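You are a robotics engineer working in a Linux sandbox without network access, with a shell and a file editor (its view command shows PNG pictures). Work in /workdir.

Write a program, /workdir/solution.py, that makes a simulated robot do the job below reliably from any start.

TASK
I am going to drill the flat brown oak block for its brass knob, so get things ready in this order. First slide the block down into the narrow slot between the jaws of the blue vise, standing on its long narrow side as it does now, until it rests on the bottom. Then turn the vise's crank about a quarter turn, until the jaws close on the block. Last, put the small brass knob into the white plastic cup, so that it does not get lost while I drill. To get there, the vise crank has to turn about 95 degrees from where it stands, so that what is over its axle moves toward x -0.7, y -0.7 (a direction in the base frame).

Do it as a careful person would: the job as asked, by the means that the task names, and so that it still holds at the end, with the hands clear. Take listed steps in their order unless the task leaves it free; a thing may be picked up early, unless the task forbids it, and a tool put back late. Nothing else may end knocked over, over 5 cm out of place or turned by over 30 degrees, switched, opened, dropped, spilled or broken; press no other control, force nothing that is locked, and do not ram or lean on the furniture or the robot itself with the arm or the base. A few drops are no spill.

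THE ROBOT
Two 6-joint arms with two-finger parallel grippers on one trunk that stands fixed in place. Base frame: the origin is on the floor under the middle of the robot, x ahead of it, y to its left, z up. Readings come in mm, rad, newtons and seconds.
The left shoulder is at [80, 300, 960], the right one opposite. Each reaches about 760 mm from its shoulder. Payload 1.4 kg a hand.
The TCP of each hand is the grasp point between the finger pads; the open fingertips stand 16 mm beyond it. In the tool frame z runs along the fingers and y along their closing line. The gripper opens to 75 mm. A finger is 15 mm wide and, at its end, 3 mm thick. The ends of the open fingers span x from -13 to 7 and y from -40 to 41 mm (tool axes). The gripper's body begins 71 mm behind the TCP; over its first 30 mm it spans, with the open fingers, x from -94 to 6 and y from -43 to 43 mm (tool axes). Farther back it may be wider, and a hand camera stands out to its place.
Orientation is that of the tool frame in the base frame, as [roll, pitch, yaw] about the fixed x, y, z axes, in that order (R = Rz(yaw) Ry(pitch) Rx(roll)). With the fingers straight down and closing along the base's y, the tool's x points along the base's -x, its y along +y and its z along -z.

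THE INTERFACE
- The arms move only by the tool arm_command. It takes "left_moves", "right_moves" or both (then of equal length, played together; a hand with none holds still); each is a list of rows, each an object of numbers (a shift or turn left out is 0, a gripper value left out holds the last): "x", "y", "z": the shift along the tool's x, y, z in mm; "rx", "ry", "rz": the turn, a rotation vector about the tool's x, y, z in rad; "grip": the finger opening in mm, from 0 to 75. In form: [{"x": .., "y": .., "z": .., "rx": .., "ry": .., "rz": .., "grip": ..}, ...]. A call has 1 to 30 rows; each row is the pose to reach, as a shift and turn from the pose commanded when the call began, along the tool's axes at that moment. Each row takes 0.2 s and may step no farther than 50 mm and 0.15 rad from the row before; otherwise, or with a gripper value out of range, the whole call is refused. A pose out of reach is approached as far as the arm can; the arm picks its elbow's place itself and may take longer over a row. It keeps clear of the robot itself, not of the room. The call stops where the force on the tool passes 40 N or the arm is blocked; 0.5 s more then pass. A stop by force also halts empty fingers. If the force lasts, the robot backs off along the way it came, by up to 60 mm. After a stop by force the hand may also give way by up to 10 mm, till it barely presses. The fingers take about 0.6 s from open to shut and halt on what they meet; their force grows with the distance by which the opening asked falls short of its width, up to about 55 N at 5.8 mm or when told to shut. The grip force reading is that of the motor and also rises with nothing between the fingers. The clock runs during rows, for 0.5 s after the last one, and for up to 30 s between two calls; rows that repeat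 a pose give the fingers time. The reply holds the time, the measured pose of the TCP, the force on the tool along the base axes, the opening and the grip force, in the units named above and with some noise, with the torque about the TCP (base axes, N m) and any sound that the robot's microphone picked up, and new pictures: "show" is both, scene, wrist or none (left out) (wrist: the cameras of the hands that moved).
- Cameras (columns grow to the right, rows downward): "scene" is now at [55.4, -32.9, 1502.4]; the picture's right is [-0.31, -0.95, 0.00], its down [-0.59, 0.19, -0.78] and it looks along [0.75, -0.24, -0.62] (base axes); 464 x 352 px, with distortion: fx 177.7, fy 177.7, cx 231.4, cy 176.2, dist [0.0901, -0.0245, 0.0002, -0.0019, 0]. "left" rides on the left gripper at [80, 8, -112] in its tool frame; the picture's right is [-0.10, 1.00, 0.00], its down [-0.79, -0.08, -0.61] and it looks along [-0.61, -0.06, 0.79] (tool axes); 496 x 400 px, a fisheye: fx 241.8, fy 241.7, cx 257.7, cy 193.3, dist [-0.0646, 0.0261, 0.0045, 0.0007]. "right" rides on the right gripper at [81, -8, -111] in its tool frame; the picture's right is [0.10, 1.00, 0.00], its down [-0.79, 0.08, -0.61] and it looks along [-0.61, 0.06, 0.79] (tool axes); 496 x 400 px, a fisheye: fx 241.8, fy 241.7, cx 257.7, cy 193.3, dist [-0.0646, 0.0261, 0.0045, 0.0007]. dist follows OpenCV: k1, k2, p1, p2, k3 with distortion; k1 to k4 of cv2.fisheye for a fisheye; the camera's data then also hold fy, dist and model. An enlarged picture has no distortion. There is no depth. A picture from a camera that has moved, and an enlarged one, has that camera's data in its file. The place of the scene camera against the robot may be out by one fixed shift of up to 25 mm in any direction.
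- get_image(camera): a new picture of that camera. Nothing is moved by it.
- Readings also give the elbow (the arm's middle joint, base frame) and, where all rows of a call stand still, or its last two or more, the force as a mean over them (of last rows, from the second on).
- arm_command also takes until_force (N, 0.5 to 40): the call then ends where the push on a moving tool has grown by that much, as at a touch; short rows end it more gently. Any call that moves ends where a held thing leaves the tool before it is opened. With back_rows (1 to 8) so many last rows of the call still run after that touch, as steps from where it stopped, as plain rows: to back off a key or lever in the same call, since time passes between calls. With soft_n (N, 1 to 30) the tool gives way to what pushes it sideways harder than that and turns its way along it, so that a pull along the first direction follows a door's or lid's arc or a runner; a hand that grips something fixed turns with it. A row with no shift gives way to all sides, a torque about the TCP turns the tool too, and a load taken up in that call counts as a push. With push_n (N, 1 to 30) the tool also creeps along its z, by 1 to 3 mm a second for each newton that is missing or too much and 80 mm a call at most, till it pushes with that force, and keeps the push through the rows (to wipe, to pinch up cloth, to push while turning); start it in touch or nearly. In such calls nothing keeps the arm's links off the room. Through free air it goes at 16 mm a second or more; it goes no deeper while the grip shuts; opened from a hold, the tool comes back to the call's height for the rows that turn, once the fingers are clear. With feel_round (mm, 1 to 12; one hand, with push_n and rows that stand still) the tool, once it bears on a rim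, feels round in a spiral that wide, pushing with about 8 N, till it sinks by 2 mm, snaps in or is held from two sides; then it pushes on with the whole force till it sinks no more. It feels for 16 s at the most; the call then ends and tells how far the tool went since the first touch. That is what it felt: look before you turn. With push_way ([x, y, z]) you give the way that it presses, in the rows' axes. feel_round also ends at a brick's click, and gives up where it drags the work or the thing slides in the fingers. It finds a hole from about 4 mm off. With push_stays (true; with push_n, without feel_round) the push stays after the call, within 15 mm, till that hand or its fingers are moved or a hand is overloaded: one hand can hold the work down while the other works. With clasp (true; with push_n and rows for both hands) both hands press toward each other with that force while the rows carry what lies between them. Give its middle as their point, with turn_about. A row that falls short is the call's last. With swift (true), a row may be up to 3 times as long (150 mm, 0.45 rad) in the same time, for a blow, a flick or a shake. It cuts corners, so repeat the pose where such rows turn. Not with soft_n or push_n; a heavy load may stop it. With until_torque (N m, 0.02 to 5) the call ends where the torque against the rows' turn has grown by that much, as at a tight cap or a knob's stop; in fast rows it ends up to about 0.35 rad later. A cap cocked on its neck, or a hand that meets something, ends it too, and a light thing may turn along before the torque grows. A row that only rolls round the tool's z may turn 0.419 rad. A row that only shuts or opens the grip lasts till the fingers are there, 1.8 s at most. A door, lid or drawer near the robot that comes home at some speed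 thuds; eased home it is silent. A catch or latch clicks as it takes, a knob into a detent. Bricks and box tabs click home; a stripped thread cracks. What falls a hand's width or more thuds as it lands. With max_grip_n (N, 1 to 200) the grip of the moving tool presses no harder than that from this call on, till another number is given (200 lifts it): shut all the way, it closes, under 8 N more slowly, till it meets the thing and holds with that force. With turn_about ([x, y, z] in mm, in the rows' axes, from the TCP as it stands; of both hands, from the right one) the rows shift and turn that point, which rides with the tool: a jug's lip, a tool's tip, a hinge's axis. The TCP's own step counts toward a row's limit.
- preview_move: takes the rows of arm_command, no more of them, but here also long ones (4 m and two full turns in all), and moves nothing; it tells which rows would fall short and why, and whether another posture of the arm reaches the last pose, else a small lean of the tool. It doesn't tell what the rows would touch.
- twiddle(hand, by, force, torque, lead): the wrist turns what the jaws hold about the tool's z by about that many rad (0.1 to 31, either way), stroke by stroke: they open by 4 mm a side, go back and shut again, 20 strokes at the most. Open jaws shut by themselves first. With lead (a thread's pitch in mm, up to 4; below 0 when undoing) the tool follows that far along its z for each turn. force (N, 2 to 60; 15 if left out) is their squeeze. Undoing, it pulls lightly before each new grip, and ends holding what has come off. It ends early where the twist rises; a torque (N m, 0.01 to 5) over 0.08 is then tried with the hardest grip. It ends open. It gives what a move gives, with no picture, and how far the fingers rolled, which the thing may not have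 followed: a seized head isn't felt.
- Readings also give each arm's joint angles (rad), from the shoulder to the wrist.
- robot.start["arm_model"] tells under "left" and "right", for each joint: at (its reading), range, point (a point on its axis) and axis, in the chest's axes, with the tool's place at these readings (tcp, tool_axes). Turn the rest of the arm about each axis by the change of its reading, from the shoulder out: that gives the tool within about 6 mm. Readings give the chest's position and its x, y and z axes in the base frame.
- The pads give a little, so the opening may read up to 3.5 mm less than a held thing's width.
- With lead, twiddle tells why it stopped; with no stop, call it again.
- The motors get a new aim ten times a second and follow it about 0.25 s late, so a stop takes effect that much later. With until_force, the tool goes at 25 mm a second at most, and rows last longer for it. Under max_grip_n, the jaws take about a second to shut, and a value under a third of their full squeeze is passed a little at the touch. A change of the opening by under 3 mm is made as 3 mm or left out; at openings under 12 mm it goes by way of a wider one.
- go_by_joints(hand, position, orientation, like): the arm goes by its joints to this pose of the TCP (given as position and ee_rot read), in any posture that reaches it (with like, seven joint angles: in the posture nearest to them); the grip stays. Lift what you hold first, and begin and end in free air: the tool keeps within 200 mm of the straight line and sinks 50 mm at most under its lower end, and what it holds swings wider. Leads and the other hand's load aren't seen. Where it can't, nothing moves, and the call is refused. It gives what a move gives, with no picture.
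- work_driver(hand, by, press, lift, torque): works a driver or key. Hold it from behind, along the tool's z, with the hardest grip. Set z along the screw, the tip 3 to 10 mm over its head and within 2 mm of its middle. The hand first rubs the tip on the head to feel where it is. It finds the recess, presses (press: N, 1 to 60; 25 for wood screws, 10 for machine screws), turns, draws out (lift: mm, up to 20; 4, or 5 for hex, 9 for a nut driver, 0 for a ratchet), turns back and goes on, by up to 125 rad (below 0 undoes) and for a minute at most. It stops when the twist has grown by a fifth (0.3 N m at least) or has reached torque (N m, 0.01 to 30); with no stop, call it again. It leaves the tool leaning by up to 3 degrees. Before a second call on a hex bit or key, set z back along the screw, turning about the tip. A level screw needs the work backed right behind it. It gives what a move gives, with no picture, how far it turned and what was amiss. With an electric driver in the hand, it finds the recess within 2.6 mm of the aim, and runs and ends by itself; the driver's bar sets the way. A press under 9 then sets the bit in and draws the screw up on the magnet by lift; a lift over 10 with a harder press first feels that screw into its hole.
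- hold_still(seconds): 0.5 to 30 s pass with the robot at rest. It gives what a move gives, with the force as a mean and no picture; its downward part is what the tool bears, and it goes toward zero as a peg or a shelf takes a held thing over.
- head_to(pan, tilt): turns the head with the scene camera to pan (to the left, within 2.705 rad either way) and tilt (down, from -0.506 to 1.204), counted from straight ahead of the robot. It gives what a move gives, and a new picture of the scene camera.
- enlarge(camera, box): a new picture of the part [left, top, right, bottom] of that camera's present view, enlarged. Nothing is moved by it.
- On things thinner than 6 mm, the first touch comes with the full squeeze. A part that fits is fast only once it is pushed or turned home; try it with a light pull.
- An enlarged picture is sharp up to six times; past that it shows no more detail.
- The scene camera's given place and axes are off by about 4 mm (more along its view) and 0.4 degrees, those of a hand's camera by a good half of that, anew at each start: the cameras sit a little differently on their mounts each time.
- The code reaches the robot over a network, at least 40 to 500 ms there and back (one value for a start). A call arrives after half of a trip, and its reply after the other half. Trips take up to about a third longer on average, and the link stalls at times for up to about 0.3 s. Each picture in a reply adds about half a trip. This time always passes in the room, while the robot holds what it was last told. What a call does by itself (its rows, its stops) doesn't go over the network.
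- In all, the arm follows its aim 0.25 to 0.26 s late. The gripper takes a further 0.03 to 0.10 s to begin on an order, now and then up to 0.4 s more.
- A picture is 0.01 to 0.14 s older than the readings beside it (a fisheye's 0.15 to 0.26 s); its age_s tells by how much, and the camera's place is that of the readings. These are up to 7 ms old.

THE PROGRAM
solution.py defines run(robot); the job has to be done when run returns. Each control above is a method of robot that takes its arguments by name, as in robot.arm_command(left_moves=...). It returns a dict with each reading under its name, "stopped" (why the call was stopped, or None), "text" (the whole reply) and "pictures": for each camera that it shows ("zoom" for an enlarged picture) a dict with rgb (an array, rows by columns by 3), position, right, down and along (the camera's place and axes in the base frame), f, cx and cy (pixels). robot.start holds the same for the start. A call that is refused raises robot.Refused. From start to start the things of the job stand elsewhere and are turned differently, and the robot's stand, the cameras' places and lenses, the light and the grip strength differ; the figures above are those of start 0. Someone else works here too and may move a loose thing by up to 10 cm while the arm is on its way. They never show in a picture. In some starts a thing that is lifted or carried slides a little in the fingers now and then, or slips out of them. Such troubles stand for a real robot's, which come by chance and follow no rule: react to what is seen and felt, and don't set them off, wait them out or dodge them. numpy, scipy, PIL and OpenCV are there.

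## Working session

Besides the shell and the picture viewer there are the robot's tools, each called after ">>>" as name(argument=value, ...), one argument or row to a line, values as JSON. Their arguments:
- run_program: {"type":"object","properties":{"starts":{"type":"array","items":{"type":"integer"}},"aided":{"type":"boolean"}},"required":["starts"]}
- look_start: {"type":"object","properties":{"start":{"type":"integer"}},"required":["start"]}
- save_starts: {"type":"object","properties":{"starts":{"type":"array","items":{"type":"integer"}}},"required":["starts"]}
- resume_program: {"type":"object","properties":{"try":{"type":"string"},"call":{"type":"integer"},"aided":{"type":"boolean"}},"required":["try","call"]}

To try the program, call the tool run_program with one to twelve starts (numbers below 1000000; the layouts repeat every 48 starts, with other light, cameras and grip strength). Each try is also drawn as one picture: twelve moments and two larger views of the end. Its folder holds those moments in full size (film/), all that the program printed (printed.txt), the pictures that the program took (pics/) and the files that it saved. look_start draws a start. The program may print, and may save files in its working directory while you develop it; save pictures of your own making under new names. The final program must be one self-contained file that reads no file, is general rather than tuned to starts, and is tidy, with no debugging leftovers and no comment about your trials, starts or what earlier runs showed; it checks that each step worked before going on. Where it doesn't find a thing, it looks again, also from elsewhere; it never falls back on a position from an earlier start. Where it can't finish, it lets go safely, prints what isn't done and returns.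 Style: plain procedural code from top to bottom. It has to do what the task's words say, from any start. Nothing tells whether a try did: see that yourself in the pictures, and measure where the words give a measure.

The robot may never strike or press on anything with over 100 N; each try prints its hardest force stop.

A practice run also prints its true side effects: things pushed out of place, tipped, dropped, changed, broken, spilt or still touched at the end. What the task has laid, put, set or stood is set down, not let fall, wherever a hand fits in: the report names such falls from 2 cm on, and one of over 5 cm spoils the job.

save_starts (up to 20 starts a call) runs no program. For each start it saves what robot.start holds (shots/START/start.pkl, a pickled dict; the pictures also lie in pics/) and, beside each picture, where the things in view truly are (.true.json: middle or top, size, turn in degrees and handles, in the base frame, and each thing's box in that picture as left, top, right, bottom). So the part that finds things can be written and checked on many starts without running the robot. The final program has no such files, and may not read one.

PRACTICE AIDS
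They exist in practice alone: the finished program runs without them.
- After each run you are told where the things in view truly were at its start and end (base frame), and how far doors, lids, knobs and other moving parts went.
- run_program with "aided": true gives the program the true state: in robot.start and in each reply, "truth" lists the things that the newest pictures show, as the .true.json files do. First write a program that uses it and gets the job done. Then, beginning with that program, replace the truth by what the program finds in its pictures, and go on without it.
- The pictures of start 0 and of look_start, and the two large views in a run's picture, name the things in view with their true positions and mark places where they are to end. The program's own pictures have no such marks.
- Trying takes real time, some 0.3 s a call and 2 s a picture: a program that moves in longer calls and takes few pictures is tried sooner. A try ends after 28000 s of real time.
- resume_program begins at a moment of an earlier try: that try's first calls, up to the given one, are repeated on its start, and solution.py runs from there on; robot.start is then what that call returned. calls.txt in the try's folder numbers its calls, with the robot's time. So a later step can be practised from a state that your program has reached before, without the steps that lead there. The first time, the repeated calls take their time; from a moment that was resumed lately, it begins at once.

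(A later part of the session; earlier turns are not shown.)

```bash
cd /workdir; cat src/c_vision.py src/d_scene.py
```

```text
# ---------------------------------------------------------------- vision

def view_of(picture):
    """A picture with its camera's pose and, for each look, a map of how much a pixel has that look."""
    rgb = np.asarray(picture["rgb"], np.float32)
    log = np.log(cv2.GaussianBlur(rgb, (0, 0), 0.7) + 4)
    warm = log[..., 0] - log[..., 2]
    red = log[..., 0] - log[..., 1] - 0.33 * warm
    light = log.mean(axis=2)
    maps = np.array([
        -np.clip(warm, -0.9, 0.2) / 0.5,
        np.clip(warm - 4 * np.maximum(red - 0.1, 0) - 4 * np.maximum(-red - 0.08, 0), 0.35, 1.8) / 0.3,
        np.clip(warm - 3 * red, 0.7, 2.2) / 0.6,
        -np.minimum(np.abs(warm - 0.1), 0.8) / 0.3 + 0.7 * np.minimum(light, 4.7),
        -light / 0.7], np.float32)
    pose = shift(picture["position"])
    axes = np.transpose([picture["right"], picture["down"], picture["along"]])
    pose[:3, :3] = Rotation.from_matrix(axes).as_matrix()
    return dict(picture, pose=pose, maps=maps, shade=np.sqrt(cv2.GaussianBlur(rgb, (0, 0), 0.6)))


def project(view, points):
    """Pixels of points that are given in the camera's axes."""
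    x, y, z = points[..., 0], points[..., 1], points[..., 2]
    k = view.get("dist")
    if view.get("model") == "fisheye":
        across = np.maximum(np.hypot(x, y), 1e-9)
        angle = np.arctan2(across, z)
        scale = angle * np.polyval([k[3], k[2], k[1], k[0], 1], angle ** 2) / across
        u, v = x * scale, y * scale
    else:
        u, v = x / np.maximum(z, 1), y / np.maximum(z, 1)
        if k is not None:
            square = np.minimum(u * u + v * v, 3.5)
            scale = np.polyval([k[4], k[1], k[0], 1], square)
            u, v = (u * scale + 2 * k[2] * u * v + k[3] * (square + 2 * u * u),
                    v * scale + 2 * k[3] * u * v + k[2] * (square + 2 * v * v))
    return np.stack([view["cx"] + view["f"] * u, view["cy"] + view.get("fy", view["f"]) * v], axis=-1)


def in_picture(view, pixels, margin=3):
    rows, columns = view["shade"].shape[:2]
    inside = np.all((pixels >= margin) & (pixels < (columns - margin, rows - margin)), axis=-1)
    if view.get("model") == "fisheye":
        inside &= norm(pixels - (view["cx"], view["cy"]), axis=-1) < 0.5 * columns
    return inside


def sample(image, pixels):
    return cv2.remap(image, pixels.astype(np.float32), None, cv2.INTER_LINEAR, borderMode=cv2.BORDER_REPLICATE)


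def first_hit(solids, rays, own):
    """For rays from the camera: how far the first solid other than their own is, and which one it is."""
    depth, which = np.full(len(rays), np.inf), np.full(len(rays), -1)
    for index, (_, _, corners, planes) in enumerate(solids):
        middle = corners.mean(axis=0)
        along = rays @ middle / norm(rays, axis=1)
        near = np.flatnonzero((middle @ middle - along ** 2 < norm(corners - middle, axis=1).max() ** 2) & (own != index))
        slope = rays[near] @ planes[:, :3].T
        cut = -planes[:, 3] / np.where(np.abs(slope) < 1e-9, 1e-9, slope)
        enter, leave = np.where(slope < 0, cut, 0).max(axis=1), np.where(slope >= 0, cut, np.inf).min(axis=1)
        hit = (enter < leave) & (enter < depth[near])
        depth[near[hit]], which[near[hit]] = enter[hit], index
    return depth, which


def outline(view, shapes, poses, step=4):
    """Points on the visible outlines of shapes, whose poses are given in the camera's axes."""
    solids = [(body, look, apply(pose, corners), planes @ inv(pose))
              for body, (shape, pose) in enumerate(zip(shapes, poses)) for look, corners, planes in shape]
    points, edges, own = [np.zeros((0, 3))], [np.zeros((0, 3))], [np.zeros(0, int)]
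    for index, (_, look, corners, _) in enumerate(solids):
        ahead = corners.mean(axis=0) / norm(corners.mean(axis=0))
        depth = corners @ ahead
        if look == COVER or depth.min() < 5:
            continue
        side = np.cross(Y, ahead) / norm(np.cross(Y, ahead))
        flat = corners @ np.transpose([side, np.cross(ahead, side)]) * view["f"] / depth[:, None]
        ring = ConvexHull(flat).vertices
        ring = np.append(ring, ring[0])
        run = np.append(0, np.cumsum(norm(np.diff(flat[ring], axis=0), axis=1)))
        at = np.arange(step / 2, run[-1], max(step, run[-1] / 200))
        piece = np.searchsorted(run, at) - 1
        a, b, share = ring[piece], ring[piece + 1], (at - run[piece]) / np.diff(run)[piece]
        share = share * depth[a] / (share * depth[a] + (1 - share) * depth[b])
        points.append(corners[a] + share[:, None] * (corners[b] - corners[a]))
        edges.append(corners[b] - corners[a])
        own.append(np.full(len(at), index))
    points, edges, own = np.concatenate(points), np.concatenate(edges), np.concatenate(own)
    pixels = project(view, points)
    keep = in_picture(view, pixels) & (points[:, 2] > 5)
    points, edges, own, pixels = points[keep], edges[keep], own[keep], pixels[keep]
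    outward = np.cross(edges, points)
    outward *= (norm(points, axis=1) / norm(outward, axis=1) / view["f"])[:, None]
    inner, _ = first_hit(solids, points - outward, own)
    outer, behind = first_hit(solids, points + 2.5 * outward, own)
    tangent = project(view, points + 0.01 * edges) - pixels
    normals = tangent[:, ::-1] * (1, -1) / norm(tangent, axis=1)[:, None]
    bodies, looks = np.array([solid[:2] for solid in solids] + [(-1, PLAIN)]).T
    plain = looks[own] == PLAIN
    keep = (np.minimum(inner, outer) > 0.995) & (looks[own] != looks[behind])
    keep &= ~plain | (bodies[own] == bodies[behind])
    normals[plain] *= -1
    local = np.einsum("nij,nj->ni", inv(poses)[bodies[own], :3], np.c_[points, np.ones(len(points))])
    found = dict(body=bodies[own], look=np.where(plain, looks[behind], looks[own]),
                 point=local, pixel=pixels, normal=normals)
    return {key: value[keep] for key, value in found.items()}


def pixels_of(view, marks, poses):
    pose = np.asarray(poses)[marks["body"]]
    return project(view, np.einsum("nij,nj->ni", pose[:, :3, :3], marks["point"]) + pose[:, :3, 3])


def rough_match(view, marks, pixels, blur):
    """How well the look falls off outward at each outline point, for many placings of the outline."""
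    match = np.zeros(pixels.shape[:2], np.float32)
    for look in np.unique(marks["look"]):
        if (look, blur) not in view:
            soft = cv2.GaussianBlur(view["maps"][look], (0, 0), blur)
            view[look, blur] = np.dstack(np.gradient(soft)[::-1]) * np.float32(-2.5 * blur)
        some = marks["look"] == look
        slope = sample(view[look, blur], pixels[:, some])
        match[:, some] = np.tanh(1.5 * (slope * marks["normal"][some].astype(np.float32)).sum(axis=2))
    return match * in_picture(view, pixels, 0)


def edge_offsets(view, marks, reach):
    """How far outward of each outline point the picture has a fitting edge, and whether it has one."""
    steps = np.arange(-reach - 3, reach + 3.1, 0.5)
    lines = marks["pixel"][:, None] + steps[None, :, None] * marks["normal"][:, None]
    rows = np.arange(len(lines))
    likeness = np.array([sample(image, lines) for image in view["maps"]])[marks["look"], rows]
    fall = np.tanh(np.maximum(-15 * gaussian_filter1d(likeness, 3, axis=1, order=1), 0))
    sharp = norm(gaussian_filter1d(sample(view["shade"], lines), 1.2, axis=1, order=1), axis=2)
    strength = fall * np.sqrt(sharp)
    best = np.argmax((strength * np.exp(-0.5 * (steps / reach) ** 2))[:, 2:-2], axis=1) + 2
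    for _ in range(3):
        best = np.clip(best + np.sign(strength[rows, best + 1] - strength[rows, best - 1]).astype(int)
                       * (np.maximum(strength[rows, best + 1], strength[rows, best - 1]) > strength[rows, best]),
                       1, len(steps) - 2)
    a, b, c = strength[rows, best - 1], strength[rows, best], strength[rows, best + 1]
    offset = steps[best] + 0.5 * np.clip(0.5 * (a - c) / np.minimum(a - 2 * b + c, -1e-9), -1, 1)
    return offset, fall[rows, best] > 0.45


def fit(views, shapes, layout, spread, blurs=(8, 4), reaches=(6, 4, 3, 2)):
    """Find the numbers at which the outlines of the shapes lie on the edges in the pictures.

    layout(numbers) gives the poses of the cameras and of the shapes; the numbers are expected
    within about spread of zero. Returns them and, for each view and shape, the share of the
    visible outline that lies on an edge.
    """
    spread = np.asarray(spread, float)
    random = np.random.default_rng(0)

    def seen(z):
        cameras, poses = layout(z * spread)
        return [inv(camera) @ np.array(poses) for camera in cameras]

    def linear(z, step):
        nudged = [seen(z + 0.01 * axis) for axis in np.eye(len(z))]
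        for index, (view, poses) in enumerate(zip(views, seen(z))):
            marks = outline(view, shapes, poses, step)
            moved = np.stack([pixels_of(view, marks, other[index]) for other in nudged], axis=2)
            if len(moved):
                yield view, marks, (moved - marks["pixel"][..., None]) / 0.01

    z = np.zeros(len(spread))
    for stage, blur in enumerate(blurs):
        parts = list(linear(z, 1.2 * blur + 2))
        if not parts:
            break
        slopes = np.concatenate([slope for _, _, slope in parts])
        _, gain, axes = np.linalg.svd(slopes.reshape(-1, len(z)) / np.sqrt(len(slopes)), full_matrices=False)
        best = np.zeros((1, len(z)))
        for scatter in (1e4, 1e4, 1.5 * blur, 0.8 * blur, 0.4 * blur)[2 * (stage > 0):]:
            noise = random.normal(size=(1500 if scatter > 100 else 500, len(gain)))
            noise = noise * np.minimum(1.2 if scatter > 100 else 0.4, scatter / (gain + 1e-9)) @ axes
            tries = np.vstack([best, noise + (0 if scatter > 100 else best[random.integers(len(best), size=len(noise))])])
            match = np.hstack([rough_match(view, marks, marks["pixel"] + np.moveaxis(slope @ tries.T, 2, 0), blur)
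                               for view, marks, slope in parts])
            best = tries[np.argsort(0.004 * ((z + tries) ** 2).sum(axis=1) - match.mean(axis=1))[:20]]
        z = z + best[0]
    for reach in reaches:
        rows, offsets = [np.zeros((0, len(z)))], [np.zeros(0)]
        for view, marks, slope in linear(z, 4):
            offset, good = edge_offsets(view, marks, reach)
            rows.append(np.einsum("ni,nij->nj", marks["normal"], slope)[good])
            offsets.append(offset[good])
        rows, offsets, change = np.concatenate(rows), np.concatenate(offsets), np.zeros(len(z))
        for _ in range(6):
            weight = min(2, 60 / (len(rows) + 1)) / (1 + ((offsets - rows @ change) / (0.35 * reach)) ** 2)
            change = np.linalg.solve(rows.T * weight @ rows + np.eye(len(z)), rows.T * weight @ offsets - z)
        z = z + change
    support = np.zeros((len(views), len(shapes)))
    for index, (view, poses) in enumerate(zip(views, seen(z))):
        marks = outline(view, shapes, poses)
        if len(marks["body"]):
            offset, good = edge_offsets(view, marks, 2.5)
            slack = 1.3 + 0.5 * view["f"] / norm(poses[marks["body"], :3, 3], axis=1)
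            hits = np.bincount(marks["body"], good * np.exp(-0.5 * (offset / slack) ** 2), len(shapes))
            support[index] = hits / np.maximum(np.bincount(marks["body"], minlength=len(shapes)), 20)
    return z * spread, support


# ---------------------------------------------------------------- finding things

BENCH_GUESS = 880
WORK_AREA = ((-60, -640), (340, -50))
# The ways a thing can rest: its turn, the height of its middle, and how many headings 30 degrees apart differ.
STANCES = {"block": [(np.eye(4), 37.5, 6), (turn(np.pi / 2 * X), 15, 6), (turn(np.pi / 2 * Y), 50, 6)],
           "knob": [(np.eye(4), 13.5, 1), (turn(np.pi * X), 13.5, 1), (turn(rad(109) * Y), 13.5, 12)],
           "cup": [(np.eye(4), 50, 1)]}
SHAPES = {"vise": VISE, "crank": CRANK, "block": BLOCK, "knob": KNOB, "cup": CUP}
world = {}


def crank_pose(vise, angle):
    return vise @ AXLE @ turn(angle * X)


def on_plane(view, pixels, height):
    """Where the rays through pixels meet a level plane."""
    flat = (np.asarray(pixels, float) - (view["cx"], view["cy"])) / view["f"]
    rays = np.concatenate([flat, np.ones(flat.shape[:-1] + (1,))], axis=-1)
    for _ in range(0 if view.get("dist") is None else 6):
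        rays[..., :2] += 0.8 * (pixels - project(view, rays)) / view["f"]
    rays = rays @ view["pose"][:3, :3].T
    eye = view["pose"][:3, 3]
    return eye + rays * ((height - eye[2]) / np.minimum(rays[..., 2:], -1e-3))


def spots(view, look, size, height, allowed, count):
    """The places on a level plane where a patch of this look and about this size stands out most."""
    rows, columns = view["shade"].shape[:2]
    places = on_plane(view, np.dstack(np.meshgrid(np.arange(columns), np.arange(rows))), height)
    blur = 0.25 * size * view["f"] / (1.3 * (view["pose"][2, 3] - height))
    image = view["maps"][look]
    contrast = cv2.GaussianBlur(image, (0, 0), blur) - cv2.GaussianBlur(image, (0, 0), 2.5 * blur)
    peaks = (contrast == cv2.dilate(contrast, np.ones((2 * int(blur) + 3,) * 2))) & (contrast > 0.05) & allowed(places)
    return places[peaks][np.argsort(-contrast[peaks])[:count]]


def close_up(robot, points, margin, eye=None):
    """An enlarged picture that shows these points with a margin in mm, from the head unless another view is given."""
    eye = eye or world["scene"]
    local = apply(inv(eye["pose"]), np.atleast_2d(points))
    pixels = project(eye, local)
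    size = np.array(eye["shade"].shape[1::-1])
    half = np.ptp(pixels, axis=0) / 2 + margin * eye["f"] / norm(local, axis=1).mean()
    half = size * np.clip((half / size).max(), 0.085, 0.5)
    middle = np.clip((pixels.min(axis=0) + pixels.max(axis=0)) / 2, half, size - half)
    corners = [int(value) for value in np.r_[middle - half, middle + half]]
    view = view_of(robot.enlarge(camera=eye.get("hand", "scene"), box=corners)["pictures"]["zoom"])
    view["pose"] = eye.get("correction", np.eye(4)) @ view["pose"]
    return view


def look_toward(robot, pan, tilt=0.7):
    world["scene"] = view_of(robot.head_to(pan=float(pan), tilt=tilt)["pictures"]["scene"])


def has_heading(name, pose):
    return name not in ("knob", "cup") or abs(pose[2, 2]) < 0.9


def fit_level(view, name, pose, spread, **stages):
    """Fit a thing that may shift and turn about the vertical. Returns its support and its pose."""
    others = [key for key in SHAPES if key in world and key != name]
    shapes = [SHAPES[name]] + [covering(SHAPES[key]) for key in others]
    fixed = [world[key] for key in others]

    def placed(x):
        return shift(x[:3]) @ turned(pose, x[3] * Z * has_heading(name, pose))

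    x, support = fit([view], shapes, lambda x: ([view["pose"]], [placed(x)] + fixed), spread, **stages)
    return support[0, 0], placed(x)


def best_of(fits):
    return max(fits, key=lambda found: found[0], default=(0, None))


def vise_in(view, spot):
    guesses = [shift(spot) @ turn((heading(spot) + yaw) * Z) @ shift(-20, 0, 5) for yaw in rad(np.arange(-100, 101, 20))]
    support, pose = best_of(fit_level(view, "vise", guess, (20, 20, 10, 0.15), blurs=(8,), reaches=(6, 4))
                            for guess in guesses)
    return fit_level(view, "vise", pose, (10, 10, 12, 0.05), blurs=(4,))


def crank_in(view, guess):
    """The support for the crank near this angle from straight up, and its angle."""
    def layout(x):
        return [view["pose"]], [crank_pose(world["vise"] @ shift(x[1:]), guess + x[0]), world["vise"]]

    x, support = fit([view], [CRANK, covering(VISE)], layout, (0.25, 3, 0.7, 0.7), blurs=(5,), reaches=(4, 3, 2))
    return support[0, 0], guess + x[0]


def find_vise(robot):
    for pan in (0, 0.7, -0.7):
        look_toward(robot, pan)
        for spot in spots(world["scene"], BLUE, 150, BENCH_GUESS + 75, lambda p: norm(p[..., :2], axis=-1) < 1100, 3):
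            support, pose = vise_in(close_up(robot, spot, 190), spot)
            if support < 0.55:
                continue
            look_toward(robot, heading(apply(pose, (0, -150, 0)) - (50, 0, 0)))
            view = close_up(robot, apply(pose, [(-225, 0, 50), (-225, -80, -30), (150, 0, 0)]), 70)
            support, pose = fit_level(view, "vise", pose, (10, 10, 12, 0.05))
            if support >= 0.55:
                world["vise"] = pose
                return
    raise Trouble("the vise is not to be seen")


def bench_height():
    return world["vise"][2, 3] + BENCH_IN_VISE


def in_work_area(places):
    local = apply(inv(world["vise"]), places)[..., :2]
    return np.all((local > WORK_AREA[0]) & (local < WORK_AREA[1]), axis=-1)


def thing_in(view, name, spot):
    """Fit a loose thing that stands on the bench about where the ray to spot passes."""
    pixel = project(view, apply(inv(view["pose"]), spot))
    guesses = [shift(on_plane(view, pixel, bench_height() + height)) @ turn(rad(30 * step) * Z) @ lie
               for lie, height, headings in STANCES[name] for step in range(headings)]
    reach = 8 if name == "knob" else 18
    fits = [fit_level(view, name, guess, (reach, reach, 1.5, 0.25), blurs=(8,), reaches=(6, 4)) for guess in guesses]
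    fits.sort(key=lambda found: -found[0])
    return best_of(fit_level(view, name, pose, (4, 4, 2, 0.1), blurs=(), reaches=(4, 3, 2)) for _, pose in fits[:6])


def search_bench(robot, name, eye=None, parts=1):
    """Look for a loose thing all over the bench, in so many close-ups, and note its pose. Returns whether it was found."""
    world.pop(name, None)
    look, size, height = {"block": (OAK, 70, 35), "knob": (BRASS, 28, 13), "cup": (WHITE, 90, 50)}[name]
    (near, right), (far, left) = WORK_AREA
    cuts = np.linspace(left, right, parts + 1)
    found = []
    for strip in zip(cuts, cuts[1:]):
        corners = apply(world["vise"], [(x, y, BENCH_IN_VISE + 40) for x in (near, far) for y in strip])
        for spot in spots(close_up(robot, corners, 10, eye), look, size, bench_height() + height, in_work_area, 5):
            if best_of(found)[0] < 0.8:
                found.append(thing_in(close_up(robot, spot, 100, eye), name, spot))
    support, pose = best_of(found)
    if support > 0.65:
        world[name] = pose
    return name in world
```

```bash
cd /workdir; cat src/e_arm.py
```

```text
# ---------------------------------------------------------------- the arms

SIDE = {"left": 1, "right": -1}
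JOINT_LOW = np.array([-2.57, -1.52, 0.25, -1.52, 0.1, -2.04])
JOINT_HIGH = np.array([3.0, 2.04, 3.04, 1.52, 3.04, 2.04])
COMMAND_LOW, COMMAND_HIGH = JOINT_LOW + (0.02, 0.02, 0.11, 0.02, 0.02, 0.02), JOINT_HIGH - 0.02
JOINT_FRICTION = np.array([2.5, 8, 7, 4.5, 3.5, 2.5]) / 1000
JOINT_STIFFNESS = np.array([80, 80, 80, 10, 10, 10])
WRIST = np.array([-44, 0, -166.3])
UPPER_ARM, FOREARM = 264, 252.3

# For each arm: error is how far the hand truly lies from its reading (a shift, and a turn about the wrist);
# lag is how far each joint rests from its command apart from friction; way is the side friction holds it on.
# command is the pose last commanded; adrift is set where the robot has cut a command short.
arms = {hand: dict(error=np.zeros(6), lag=np.zeros(6), way=np.zeros(6), held=None, adrift=False) for hand in SIDE}


def chain(hand, q):
    """The places of elbow, end of the forearm and wrist, and the tool's pose, at these joint angles."""
    side = SIDE[hand]
    plane = shift(60, 300 * side, 960) @ turn(-side * q[0] * Z)
    slopes = np.array([np.pi / 2 - q[1], 1.811 - q[1] - q[2], np.pi / 2 - q[1] - q[2] - q[3]])
    links = np.c_[np.cos(slopes), np.zeros(3), np.sin(slopes)] * [[UPPER_ARM], [FOREARM], [74]]
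    places = 20 * X + np.cumsum(links, axis=0)
    wrist = turn(-(slopes[2] + np.pi / 2) * Y) @ turn(side * (q[4] - np.pi / 2) * X) @ turn(side * q[5] * Z)
    return apply(plane, places), plane @ shift(places[2]) @ wrist @ turn(np.pi * Y) @ shift(-WRIST)


def read_joints(hand, pose):
    """The joint angles at which the tool reads this pose, and how much reach is left there in mm."""
    side = SIDE[hand]
    wrist = apply(pose, WRIST) - (60, 300 * side, 960)
    local = turn(-heading(wrist) * Z) @ pose
    slope, swing = np.arctan2(local[2, 2], local[0, 2]), np.arcsin(np.clip(local[1, 2], -1, 1))
    roll = heading((turn(-swing * X) @ turn((slope + np.pi / 2) * Y) @ local @ turn(np.pi * Y))[:3, 0])
    out, up = np.hypot(*wrist[:2]) - 20 - 74 * np.cos(slope), wrist[2] - 74 * np.sin(slope)
    bend = np.arccos(np.clip((out ** 2 + up ** 2 - UPPER_ARM ** 2 - FOREARM ** 2) / (2 * UPPER_ARM * FOREARM), -1, 1))
    lean = np.pi / 2 - np.arctan2(up, out) - np.arctan2(FOREARM * np.sin(bend), UPPER_ARM + FOREARM * np.cos(bend))
    elbow = bend + 1.811 - np.pi / 2
    q = np.array([-side * heading(wrist), lean, elbow, wrap(np.pi / 2 - lean - elbow - slope),
                  np.pi / 2 + side * swing, side * roll])
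    room = np.delete(np.minimum(q - JOINT_LOW, JOINT_HIGH - q), 2).min()
    return q, min(UPPER_ARM + FOREARM - np.hypot(out, up), 150 * room)


def from_shoulder(pose):
    """The heading from the right shoulder to a pose."""
    return heading(pose[:3, 3] - (60, -300, 0))


def with_error(pose, error):
    return shift(error[:3]) @ turned(pose, error[3:], WRIST)


def joints_for(hand, pose):
    """Like read_joints, for the pose that the tool is truly to have."""
    return read_joints(hand, with_error(pose, -arms[hand]["error"]))


def tool_at(hand, q):
    return with_error(chain(hand, q)[1], arms[hand]["error"])


def tool_pose(hand):
    return tool_at(hand, arms[hand]["q"])


def note(reply):
    for hand, arm in arms.items():
        arm["read"] = shift(reply[hand + "_position"]) @ turn(Rotation.from_euler("xyz", reply[hand + "_ee_rot"]).as_rotvec())
        arm["q"] = np.delete(reply[hand + "_joint angles"], 2)
        arm["opening"] = reply[hand + "_gripper_width"]
        arm["force"] = np.array(reply[hand + "_contact_force"])
    return reply


def forget_held(hand):
    name, seat = arms[hand]["held"]
    arms[hand]["held"], world[name] = None, tool_pose(hand) @ seat
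    return name


def row_of(step):
    return dict(zip(("x", "y", "z", "rx", "ry", "rz"), np.r_[step[:3, 3], turn_of(step)].tolist()))


def force_lag(hand, q, point, force):
    """How far the joints have to be commanded ahead for a point of the tool to exert a force."""
    here = apply(chain(hand, q)[1], point)
    levers = np.array([apply(chain(hand, q + 1e-4 * axis)[1], point) - here for axis in np.eye(6)]) / 1e-4
    return levers @ force / 1000 / JOINT_STIFFNESS


def send(robot, hand, commands, **options):
    """Command joint angles one after another. Raises Trouble if the robot stops on the way."""
    arm = arms[hand]
    poses = [arm["command"]]
    for q in commands:
        start, end = poses[-1], chain(hand, q)[1]
        rows = int(max(norm((end - start)[:3, 3]) / 45, norm(turn_of(inv(start) @ end)) / 0.14)) + 1
        poses += [between(start, end, (row + 1) / rows) for row in range(rows)]
    for first in range(1, len(poses), 30):
        batch = poses[first:first + 30]
        rows = [row_of(inv(arm["command"]) @ pose) for pose in batch]
        reply = note(robot.arm_command(**{hand + "_moves": rows}, **options))
        stopped = reply["stopped"]
        arm["command"] = arm["read"] if stopped else batch[-1]
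        arm["adrift"] = not stopped and (arm["adrift"] or "out of reach" in reply["text"])
        if stopped:
            arm["lag"], arm["way"] = np.zeros(6), np.zeros(6)
        if arm["held"] and (arm["opening"] < 8 or "left the tool" in (stopped or "")):
            raise Trouble(f"the {forget_held(hand)} has slipped out of the fingers")
        if stopped:
            raise Trouble(stopped)


def follow(robot, hand, path, free=True, **options):
    """Move through joint angles, commanding ahead for load and friction. In free air the lag is learnt anew."""
    arm = arms[hand]
    commands = []
    for step, q in zip(np.diff([arm["q"]] + list(path), axis=0), path):
        arm["way"] = np.clip(arm["way"] + step / 0.003, -1, 1)
        commands.append(np.clip(q + arm["lag"] + JOINT_FRICTION * arm["way"], COMMAND_LOW, COMMAND_HIGH))
    send(robot, hand, commands, **options)
    if free:
        arm["lag"] = np.clip(commands[-1] - arm["q"] - JOINT_FRICTION * arm["way"], -0.1, 0.1)


def move(robot, hand, goal, step=25, within=3.0, tries=2, free=True, **options):
    """Take the tool straight to a pose, and correct until it reads within so many mm of it."""
    for _ in range(tries):
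        start = tool_pose(hand)
        rows = int(max(norm((goal - start)[:3, 3]), 250 * norm(turn_of(inv(start) @ goal))) / step) + 1
        path = [joints_for(hand, between(start, goal, (row + 1) / rows)) for row in range(rows)]
        if path[-1][1] < -6:
            raise Trouble("a pose is out of the arm's reach")
        follow(robot, hand, [q for q, _ in path], free, **options)
        miss = inv(goal) @ tool_pose(hand)
        if max(norm(miss[:3, 3]), 80 * norm(turn_of(miss))) < within:
            break


def set_grip(robot, hand, opening, **options):
    arm = arms[hand]
    if note(robot.arm_command(**{hand + "_moves": [{"grip": float(opening)}]}, **options))["stopped"]:
        arm["command"] = arm["read"]
    return arm["opening"]


def open_fingers(robot, hand, opening):
    for _ in range(4):
        if set_grip(robot, hand, opening) > opening - 4:
            return
    raise Trouble("the fingers do not open")


# ---------------------------------------------------------------- keeping clear

def hand_balls(hand, opening):
    """Balls (x, y, z, radius) that enclose fingers, gripper and camera."""
    finger = [(-3, 1, 10, 7), (-5, 3, -4, 11), (-7, 6, -24, 13), (-26, 6, -24, 13),
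              (-8, 9, -48, 15), (-42, 9, -44, 15), (-76, 9, -54, 16)]
    balls = [(x, side * (opening / 2 + y), z, r) for x, y, z, r in finger for side in (-1, 1)]
    balls += [(x, y, -82, 19) for x in (-11, -44, -77) for y in (-42, 0, 42)]
    balls += [(-44, 0, -130, 42), (-44, 0, -170, 45), (-95, 0, -125, 24), (20, 0, -125, 12), (50, 0, -125, 12)]
    return np.array(balls + [(84, 8 * SIDE[hand], -119, 19)], float)


def obstacles(apart=(), bench=True):
    """Boxes (inverse pose, low corner, high corner) round the furniture and the things that are known."""
    top = BENCH_IN_VISE
    fixed = [((-61, -55, 7), (61, 55, JAW_TOP)), ((-69, -34, -58), (134, 34, 29)),
             ((0, -72, top), (156, 72, top + 18)), ((-173, -11, -39), (-60, 11, -17))]
    if bench:
        fixed += [((BENCH_EDGE, -1200, top - 42), (700, 120, top)), ((-15, -1200, -900), (700, 120, top)),
                  ((-130, 135, -900), (700, 700, top + 15))]
    boxes = [(inv(world["vise"]), low, high) for low, high in fixed]
    loose = {"crank": [((-224, -11, 64), (-158, 11, 86)), ((-170, -6, 0), (-157, 6, 70))],
             "block": [(-BLOCK_HALF, BLOCK_HALF)], "knob": [((-15, -15, -14), (15, 15, 14))],
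             "cup": [((-42, -24, -50), (42, 24, 50)), ((-24, -42, -50), (24, 42, 50)), ((-34, -34, -50), (34, 34, 50))]}
    boxes += [(inv(world[name]), low, high) for name in loose if name in world and name not in apart
              for low, high in loose[name]]
    return [np.array(part, float) for part in zip(*boxes)]


def gap(points, boxes):
    """Each point's distance from the nearest box, below zero inside one."""
    poses, low, high = boxes
    local = points @ poses[:, :3, :3].transpose(0, 2, 1) + poses[:, None, :3, 3]
    beyond = np.maximum(low[:, None] - local, local - high[:, None])
    return (norm(np.maximum(beyond, 0), axis=2) + np.minimum(beyond.max(axis=2), 0)).min(axis=0)


def clearance(hand, q, boxes, opening=75, fingers=True):
    """How far hand and forearm stay from the boxes at these joint angles."""
    places, pose = chain(hand, q)
    balls = hand_balls(hand, opening)[0 if fingers else 14:]
    links = np.vstack([np.linspace(places[0], places[1], 4), places[1:].mean(axis=0)]) + arms[hand]["error"][:3]
    points = np.vstack([apply(with_error(pose, arms[hand]["error"]), balls[:, :3]), links])
    return (gap(points, boxes) - np.r_[balls[:, 3], np.full(len(links), 45)]).min()


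def leeway(hand, poses, boxes, **hand_state):
    """The least of clearance and spare reach over some poses."""
    least = np.inf
    for pose in poses:
        q, spare = joints_for(hand, pose)
        least = min(least, spare if spare < 0 else min(spare, clearance(hand, q, boxes, **hand_state)))
    return least


def go_by_joints(robot, hand, q):
    """Command joint angles outright, which also makes the commanded pose known again."""
    arm, pose = arms[hand], chain(hand, np.clip(q, COMMAND_LOW, COMMAND_HIGH))[1]
    angles = Rotation.from_matrix(pose[:3, :3]).as_euler("xyz")
    reply = note(robot.go_by_joints(hand=hand, position=pose[:3, 3].tolist(), orientation=angles.tolist(),
                                    like=np.insert(q, 2, 0).tolist()))
    arm.update(command=arm["read"] if reply["stopped"] else pose, lag=np.zeros(6), way=np.zeros(6), adrift=False)


def travel(robot, hand, goal):
    """Go to joint angles by a way that is raised as far as it takes to pass well clear of everything."""
    if arms[hand]["adrift"]:
        go_by_joints(robot, hand, arms[hand]["q"])
    start, boxes = arms[hand]["q"], obstacles()
    ways = []
    for rise in (0, 0.08, 0.16, 0.26, 0.38):
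        lift = np.array([0, -rise, 0, rise, 0, 0])
        stops = [start, start + lift, goal + lift, goal] if rise else [start, goal]
        path = np.vstack([np.linspace(a, b, int(np.abs((b - a) * (1.5, 1.3, 1, 0.7, 0.7, 0.6)).max() / 0.075) + 2)[1:]
                          for a, b in zip(stops, stops[1:])])
        room = np.array([clearance(hand, q, boxes) for q in path])
        ways.append((np.maximum(45 - room, 0).max() + 0.1 * np.maximum(45 - room, 0).sum() + 10 * rise, path))
    follow(robot, hand, min(ways, key=lambda way: way[0])[1])
    if arms[hand]["adrift"]:
        go_by_joints(robot, hand, goal)


def park_pose(hand):
    return shift(230, 520 * SIDE[hand], 1050) @ tool(0.9 * SIDE[hand], 0.3)


def is_parked(hand):
    return norm((arms[hand]["read"] - park_pose(hand))[:3, 3]) < 60


def park(robot, hand):
    if not is_parked(hand):
        travel(robot, hand, read_joints(hand, park_pose(hand))[0])


def withdraw(robot, hand, rise, back):
    """Take the hand up, then back along its fingers, and park it."""
    start = tool_pose(hand)
    raised = shift(rise * Z) @ start @ shift(0, 0, -0.3 * rise)
    poses = [between(start, raised, share) for share in (0.25, 0.5, 0.75, 1)]
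    poses += [raised @ shift(0, 0, -share * back) for share in (0.15, 0.35, 0.65, 1)]
    follow(robot, hand, [joints_for(hand, pose)[0] for pose in poses])
    park(robot, hand)


def raise_and_park_both(robot):
    if is_parked("left") and is_parked("right"):
        return
    rises = {hand + "_moves": [row_of(shift(arm["read"][2, :3] * rise)) for rise in (40, 80, 120, 150)]
             for hand, arm in arms.items()}
    robot.arm_command(**rises)
    for hand in arms:
        go_by_joints(robot, hand, read_joints(hand, park_pose(hand))[0])


# ---------------------------------------------------------------- looking with a hand's camera

BENCH_TOP = [box(COVER, (BENCH_EDGE, -1000, BENCH_IN_VISE - 40), (600, 110, BENCH_IN_VISE - 1))]


def sight(robot, hand, name, first=False, overhead=False):
    """Fit a thing and the vise in the hand's picture, and with overhead in the head camera's too.

    This corrects the hand's error and the thing's pose, or how it sits in the hand if it is held.
    Returns whether the thing was seen about where it was expected; if not, nothing is changed.
    """
    arm = arms[hand]
    carried, seat = arm["held"] or (None, None)
    views = [view_of(robot.get_image(camera=hand)["pictures"][hand])]
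    mount, read = inv(arm["read"]) @ views[0]["pose"], chain(hand, arm["q"])[1]
    if overhead:
        views.append(close_up(robot, [tool_pose(hand)[:3, 3], world["vise"][:3, 3] + 30 * Z], 75))
    others = [key for key in ("block", "knob", "cup") if key != name and (key in world or key == carried)]
    shapes = [SHAPES[name], VISE, hand_shape(arm["opening"]), BENCH_TOP] + [covering(SHAPES[key]) for key in others]

    def layout(x):
        pose = with_error(read, arm["error"] + x[:6])
        if name == carried:
            thing = pose @ turn(x[9:]) @ seat @ shift(x[6:9])
        elif name == "crank":
            thing = shift(x[6:9]) @ world[name] @ turn(x[9] * X)
        else:
            thing = shift(x[6:9]) @ turned(world[name], x[9] * Z * has_heading(name, world[name]))
        rest = [pose @ seat if key == carried else world[key] for key in others]
        return [pose @ mount] + [view["pose"] for view in views[1:]], [thing, world["vise"], pose, world["vise"]] + rest

    def in_hand(x):
        thing, _, pose, *_ = layout(x)[1]
        return inv(pose) @ thing

    spread = [14, 14, 14, 0.05, 0.05, 0.05] if first else [4, 4, 4, 0.015, 0.015, 0.015]
    if name == carried:
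        spread += [12, 1.5, 6, 0.05, 0.2, 0.05] if first else [4, 1.5, 4, 0.025, 0.08, 0.025]
    else:
        spread += [0.7, 0.7, 0.7, 0.08 if first else 0.03] if name == "crank" else [3, 3, 1.5, 0.03]
    x, support = fit(views, shapes, layout, spread, blurs=(8, 4) if first else (5,))
    cameras, poses = layout(x)
    vise_shows = np.sum(outline(views[0], shapes, inv(cameras[0]) @ np.array(poses))["body"] == 1) > 30
    thing, vise = max(support[0, 0], support[:, 0].mean()), support[0, 1]
    least = 0.7 if first and not vise_shows else 0.6 if name == carried or (first and name != "crank") else 0.52
    if thing < least or (vise_shows and vise < 0.4):
        return False
    if name != carried and arm["error"].any() and norm((in_hand(x) - in_hand(0 * x))[:3, 3]) > 30:
        return False
    arm["error"] = arm["error"] + x[:6]
    if name == carried:
        arm["held"] = name, in_hand(x)
    else:
        world[name] = poses[0]
    return True


def must_see(robot, hand, name, first=False, overhead=False):
    if not (sight(robot, hand, name, first, overhead) or sight(robot, hand, name, True, overhead)):
        raise Trouble(f"the {name} is not where it was")


def close_in(robot, hand, name, poses, opening):
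    """Bring the open hand through three poses that are given from a thing, and look at the thing from each."""
    far, near, last = poses
    set_grip(robot, hand, opening)
    travel(robot, hand, joints_for(hand, world[name] @ far)[0])
    must_see(robot, hand, name, first=True)
    move(robot, hand, world[name] @ near)
    must_see(robot, hand, name)
    for _ in range(3):
        move(robot, hand, world[name] @ last, step=12, within=1.5, tries=3)
        must_see(robot, hand, name)
        miss = norm((inv(world[name] @ last) @ tool_pose(hand))[:3, 3])
        if miss < 2.2:
            break
    if miss > 8:
        raise Trouble(f"the hand does not get to the {name}")


def eye_over_bench(robot, swing):
    """Hold the right hand high over the bench. Returns its camera's view, placed by the vise if that shows."""
    toward = from_shoulder(world["vise"] @ shift(120, -280)) + swing
    pose = shift(60, -300, bench_height() + 200) @ turn(toward * Z) @ shift(380) @ tool(-swing, 0.45)
    travel(robot, "right", joints_for("right", pose)[0])
    view = view_of(robot.get_image(camera="right")["pictures"]["right"])

    def correction(x):
        return with_error(arms["right"]["read"], x) @ inv(arms["right"]["read"])

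    x, support = fit([view], [VISE], lambda x: ([correction(x) @ view["pose"]], [world["vise"]]), [14] * 3 + [0.05] * 3)
    x = x if support[0, 0] > 0.4 else arms["right"]["error"]
    return dict(view, pose=correction(x) @ view["pose"], correction=correction(x), hand="right")


def find_on_bench(robot, name):
    """Look for a loose thing with the head, again more closely, and then with the hand from two sides."""
    if search_bench(robot, name) or search_bench(robot, name, parts=3):
        return
    found = any(search_bench(robot, name, eye_over_bench(robot, swing), parts=3) for swing in (-0.3, 0.3))
    park(robot, "right")
    if not found:
        raise Trouble(f"the {name} is not to be seen")
```

```bash
cd /workdir; cat src/f_block.py
```

```text
# ---------------------------------------------------------------- holding things in the right hand

WEIGHTS = {"block": 1.5, "knob": 0.8}


def held_pose():
    return tool_pose("right") @ arms["right"]["held"][1]


def bear(share):
    """Allow for the hand taking up (1) or being relieved of (-1) the weight of what it holds."""
    arm = arms["right"]
    name, seat = arm["held"]
    arm["lag"] = arm["lag"] + force_lag("right", arm["q"], seat[:3, 3], share * WEIGHTS[name] * Z)


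def grasp(robot, name, narrowest, widest):
    arm = arms["right"]
    if not narrowest < set_grip(robot, "right", 0, max_grip_n=200) < widest:
        raise Trouble(f"the fingers did not close on the {name}")
    pose, thing = tool_pose("right"), world.pop(name)
    if name == "block":
        thing = turned(thing, wrap(heading(pose[:3, 1]) - heading(thing[:3, 1])) * Z)
    seat = inv(pose) @ thing
    seat[1, 3] = 0
    arm["held"], arm["taken at"] = (name, seat), pose @ seat
    bear(1)


def carry(robot, goal, **options):
    move(robot, "right", goal @ inv(arms["right"]["held"][1]), **options)


def set_down(robot, place):
    """Lower the held thing onto its place until that bears it."""
    carry(robot, shift(5 * Z) @ place, step=8, within=2)
    bear(-1)
    carry(robot, shift(-3 * Z) @ place, step=3, tries=1, free=False)


def let_go(robot, opening=55):
    open_fingers(robot, "right", opening)
    forget_held("right")


# ---------------------------------------------------------------- the block

END_GRIP = shift(-44, 0, 31.5)
# Places across the slot and slants in it, from flush with the fixed jaw to the one that takes the least reach.
SEATS = [(7, 0), (3, 0), (0, 0), (-4, 0), (-2.5, rad(2)), (-1.2, rad(4)), (0, rad(6))]
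FLOOR_HALF = 19


def ends_of(block):
    """The standing block's two level frames, x along its length."""
    return [shift(block[:3, 3]) @ turn((heading(block[:3, 0]) + half) * Z) for half in (0, np.pi)]


def in_slot(short, height, across=0.0, askew=0.0):
    """The block's pose so far short of the slot's middle, so high over its floor and so far toward the fixed jaw."""
    return world["vise"] @ shift(across, -short, BLOCK_HALF[2] + height) @ turn((np.pi / 2 - askew) * Z)


def slot_grip():
    """The tool's pose on the block with which the arm reaches the slot: level, on the top strip of the near end."""
    grips = [END_GRIP @ tool(0, rad(pitch)) for pitch in (88, 92, 96)]
    return max(grips, key=lambda grip: min(read_joints("right", in_slot(8, 0) @ grip)[1], 15))


def approach_of(grip):
    """Poses relative to the block on the way to a grip: two to look from, and the grip."""
    if grip[2, 2] > -0.2:
        return [shift(-85, 0, 35) @ grip, shift(-45, 0, 3) @ grip, grip]
    return [shift(0, 0, 55) @ grip @ shift(0, 0, -45), shift(0, 0, 20) @ grip @ shift(0, 0, -30), grip]


def opening_for(grip):
    return min(75, 58 + 40 * abs(heading(grip[:3, 2])))


def grip_leeway(block, grip):
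    poses = [block @ pose for pose in approach_of(grip)] + [shift(25 * Z) @ block @ grip]
    return leeway("right", poses, obstacles(["block"]), opening=opening_for(grip))


def block_room(poses):
    """How far the standing block stays from the vise and the other things at these poses."""
    corners = list(itertools.product((-50, -25, 0, 25, 50), (-15, 15), (-33, 33)))
    return gap(np.vstack([apply(pose, corners) for pose in poses]), obstacles(["block"], bench=False)).min()


def straddle(askew, pitch, back, depth):
    """A grip so deep over the block's top and so far back from its middle, and how far the open fingers stay from it."""
    sunk = (depth + 7 * np.sin(pitch)) / np.cos(pitch)
    grip = shift(-back, 0, BLOCK_HALF[2] - depth) @ turn(askew * Z)
    grip = grip @ shift(np.clip(np.sin(pitch) * (sunk - 24) / 2, 0, min(15, 38 - back))) @ tool(0, pitch)
    pads = [(x, side * opening_for(grip) / 2, z) for side in (-1, 1) for x in (-13, 7) for z in range(16, -57, -8)]
    block = np.eye(4)[None], -BLOCK_HALF[None], BLOCK_HALF[None]
    grips = [grip @ shift(0, -aside * askew, 0) for aside in (0, 7, 14)]
    return best_of((gap(apply(grip, pads), block).min(), grip) for grip in grips)


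def squared(grip):
    """Where the block gets to, from where it stood, as the fingers close on it askew."""
    askew = heading(grip[:3, 2])
    return turned(shift(0, grip[1, 3]), askew * Z, (grip[0, 3], 0, 0)) @ shift(15 * abs(askew))


def slanting_grip(block):
    """The rating of the best slanting grip on the block's top, the block's frame for it, and the grip."""
    grips = [(-np.inf, None, None)]
    for askew, pitch, back, depth in itertools.product(rad((0, 10, -10, 20, -20, 28, -28, 35, -35, 42, -42)),
                                                       rad((20, 30, 40, 48, 55, 62, 70, 78)), (0, 12, 25, 38), (15, 8, 3)):
        room, grip = straddle(askew, pitch, back, depth)
        cost = 20 * abs(askew) + back / depth + (0.25 + abs(askew)) * (15 - depth) + 2 * max(8 - room, 0)
        for end in ends_of(block):
            if room > 4 and 20 - cost > best_of(grips)[0] and joints_for("right", end @ grip)[1] > 5:
                spare, brush = min(grip_leeway(end, grip), 20), max(8 - block_room([end @ squared(grip)]), 0)
                grips.append((spare - cost - 4 * max(9 - spare, 0) - brush - 3 * max(brush - 12, 0), end, grip))
    return best_of(grips)


def turning_place(end, grip):
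    """Where to set the block down from a slanting grip so that the level grip fits."""
    vise, level, boxes = world["vise"], slot_grip(), obstacles(["block"])
    start, square = end @ squared(grip), inv(squared(grip)) @ grip
    height = (inv(vise) @ end)[2, 3]
    places = [(-np.inf, None)]
    for inward, along, yaw in itertools.product((30, 15), np.arange(-380, -120, 20), rad((45, 35, 20, 5))):
        place = vise @ shift(inward, along, height) @ turn(yaw * Z)
        length = norm((place - start)[:3, 3]) + 80 * norm(turn_of(inv(start) @ place))
        way = [shift(20 * Z) @ between(start, place, share) for share in np.linspace(0, 1, int(length / 25) + 2)]
        cost, lacks = 0.04 * length - 0.1 * inward, [18 - block_room(way), 25 - block_room([place])]
        if -cost - norm(np.maximum(lacks, 0)) > best_of(places)[0]:
            lacks += [3 * (22 - grip_leeway(place, level)), 20 - grip_leeway(place, square),
                      15 - leeway("right", [pose @ square for pose in way], boxes)]
            places.append((-cost - norm(np.maximum(lacks, 0)), place))
    return best_of(places)[1]


def take_block(robot, end, grip):
    world["block"] = end
    close_in(robot, "right", "block", approach_of(grip), opening_for(grip))
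    grasp(robot, "block", 26, 33)


def turn_block(robot, end, grip):
    """Lift the block a little and stand it so that one end faces the arm."""
    place = turning_place(end, grip)
    take_block(robot, end, grip)
    carry(robot, shift(20 * Z) @ ends_of(held_pose())[0], step=10, tries=1)
    carry(robot, shift(20 * Z) @ place, step=18, tries=1)
    arms["right"]["taken at"] = place
    must_see(robot, "right", "block", overhead=True)
    set_down(robot, place)
    let_go(robot)
    withdraw(robot, "right", 50, 30)


def pushing_plan():
    """The block's frame, and the closed hand's poses from it, that swing the block's +x end away from the arm."""
    plans = []
    for end, pitch, swing in itertools.product(ends_of(world["block"]), rad((45, 52, 60)), rad((30, 20))):
        radial = wrap(from_shoulder(end) - heading(end[:3, 0]))
        side = np.sign(radial)
        swung = [turned(np.eye(4), side * angle * Z, (-50, 0, 0)) for angle in np.linspace(0, swing, 4)]
        hand = shift(0, 0, -10) @ tool(radial, pitch) @ shift(5, 0, -16)
        start = shift(38, -side * 32) @ hand
        approach = [shift(0, 0, 50) @ start @ shift(0, 0, -45), shift(0, 0, 15) @ start @ shift(0, 0, -20), start]
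        stroke = [shift(apply(pose, (38, -side * 15, 0))) @ hand for pose in swung]
        room = min(leeway("right", [end @ pose for pose in approach + stroke], obstacles(["block"]), opening=0),
                   3 * block_room([end @ pose for pose in swung]) - 15)
        plans.append((min(room, 15) - 10 * (abs(radial) - swing), end, approach, stroke))
    return best_of(plans)


def push_block_round(robot):
    """Swing a block that stands broadside to the arm, with a low push of the fingertips near one end."""
    rating, world["block"], approach, stroke = pushing_plan()
    if rating < -15:
        raise Trouble("the block can't be reached where it stands")
    close_in(robot, "right", "block", approach, 0)
    path = [world["block"] @ pose for pose in approach[-1:] + stroke]
    follow(robot, "right", [joints_for("right", between(a, b, share))[0] for a, b in zip(path, path[1:])
                            for share in (0.25, 0.5, 0.75, 1)], free=False)
    move(robot, "right", path[1], step=10, tries=1)
    withdraw(robot, "right", 70, 20)


def spare_reach(block):
    return joints_for("right", block @ inv(arms["right"]["held"][1]))[1]


def nearest_in_reach(least, height, *seat):
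    """The block's pose at this height that is as little short of the slot's middle as the arm allows."""
    poses = [in_slot(short, height, *seat) for short in range(least, 80, 2)]
    return next((pose for pose in poses if spare_reach(pose) > 4), poses[-1])


def align_in_slot(robot, least, height, within):
    for _ in range(4):
        goal = nearest_in_reach(least, height)
        carry(robot, goal, step=10, within=within / 2)
        must_see(robot, "right", "block", overhead=True)
        corners = apply(inv(goal) @ held_pose(), [(x, 0, -BLOCK_HALF[2]) for x in (-50, 50)])
        if np.abs(corners[:, 1]).max() < within:
            return
    if np.abs(corners[:, 1]).max() > 2 * within:
        raise Trouble("the block can't be lined up with the slot")


def seat_in_slot(robot):
    """Bring the block's middle over the slot's short floor, and lower it until it rests there."""
    for _ in range(4):
        seat = next((seat for seat in SEATS if spare_reach(in_slot(4, 5, *seat)) > 4), SEATS[-1])
        carry(robot, nearest_in_reach(0, 6, *seat), step=5, tries=1, free=False)
        must_see(robot, "right", "block", overhead=True)
        if abs((inv(in_slot(0, 0)) @ held_pose())[0, 3]) < FLOOR_HALF - 9:
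            break
    bear(-1)
    for depth in (3, 6, 9):
        carry(robot, nearest_in_reach(0, -depth, *seat), step=3, tries=1, free=False)
        must_see(robot, "right", "block", overhead=True)
        along, _, height = (inv(in_slot(0, 0)) @ held_pose())[:3, 3]
        if height < 2.5 and abs(along) < FLOOR_HALF - 3:
            return
    if height > 8 or abs(along) > FLOOR_HALF - 3:
        raise Trouble("the block does not come to rest on the slot's floor")


def slide_into_slot(robot):
    start = ends_of(held_pose())[0]
    over = in_slot(110, JAW_TOP + 14)
    carry(robot, shift(0, 0, 40) @ start, step=12, tries=1)
    carry(robot, shift(0, 0, over[2, 3] - start[2, 3]) @ start, step=20, tries=1)
    carry(robot, over, step=20)
    must_see(robot, "right", "block", first=True, overhead=True)
    align_in_slot(robot, 35, JAW_TOP + 10, 2.5)
    align_in_slot(robot, 20, 40, 3)
    align_in_slot(robot, 0, 14, 3)
    seat_in_slot(robot)
    let_go(robot)
    withdraw(robot, "right", 20, 70)


def block_is_in_slot(robot):
    """Whether the head camera sees the block standing on the bottom of the slot."""
    view = close_up(robot, world["vise"][:3, 3] + 30 * Z, 110)
    support, pose = best_of(fit_level(view, "block", in_slot(short, 0, across), (4, 4, 2, 0.05))
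                            for short in (0, 12) for across in (-2, 4))
    along, across, height = (inv(in_slot(0, 0)) @ pose)[:3, 3]
    if support < 0.7 or abs(along) > FLOOR_HALF + 3 or abs(across) > 10 or abs(height) > 6:
        return False
    world["block"] = pose
    return True


def block_into_vise(robot):
    """One go at the block: stand it in the slot, or else make it easier to take. Returns whether it is in."""
    if block_is_in_slot(robot):
        return True
    find_on_bench(robot, "block")
    if abs(world["block"][2, 2]) < 0.9:
        raise Trouble("the block has fallen over")
    grip = slot_grip()
    end = max(ends_of(world["block"]), key=lambda end: grip_leeway(end, grip))
    if grip_leeway(end, grip) > 12:
        take_block(robot, end, grip)
        slide_into_slot(robot)
        return block_is_in_slot(robot)
    rating, end, grip = slanting_grip(world["block"])
    if rating > -8 or rating > pushing_plan()[0]:
        turn_block(robot, end, grip)
    else:
        push_block_round(robot)
    return False
```

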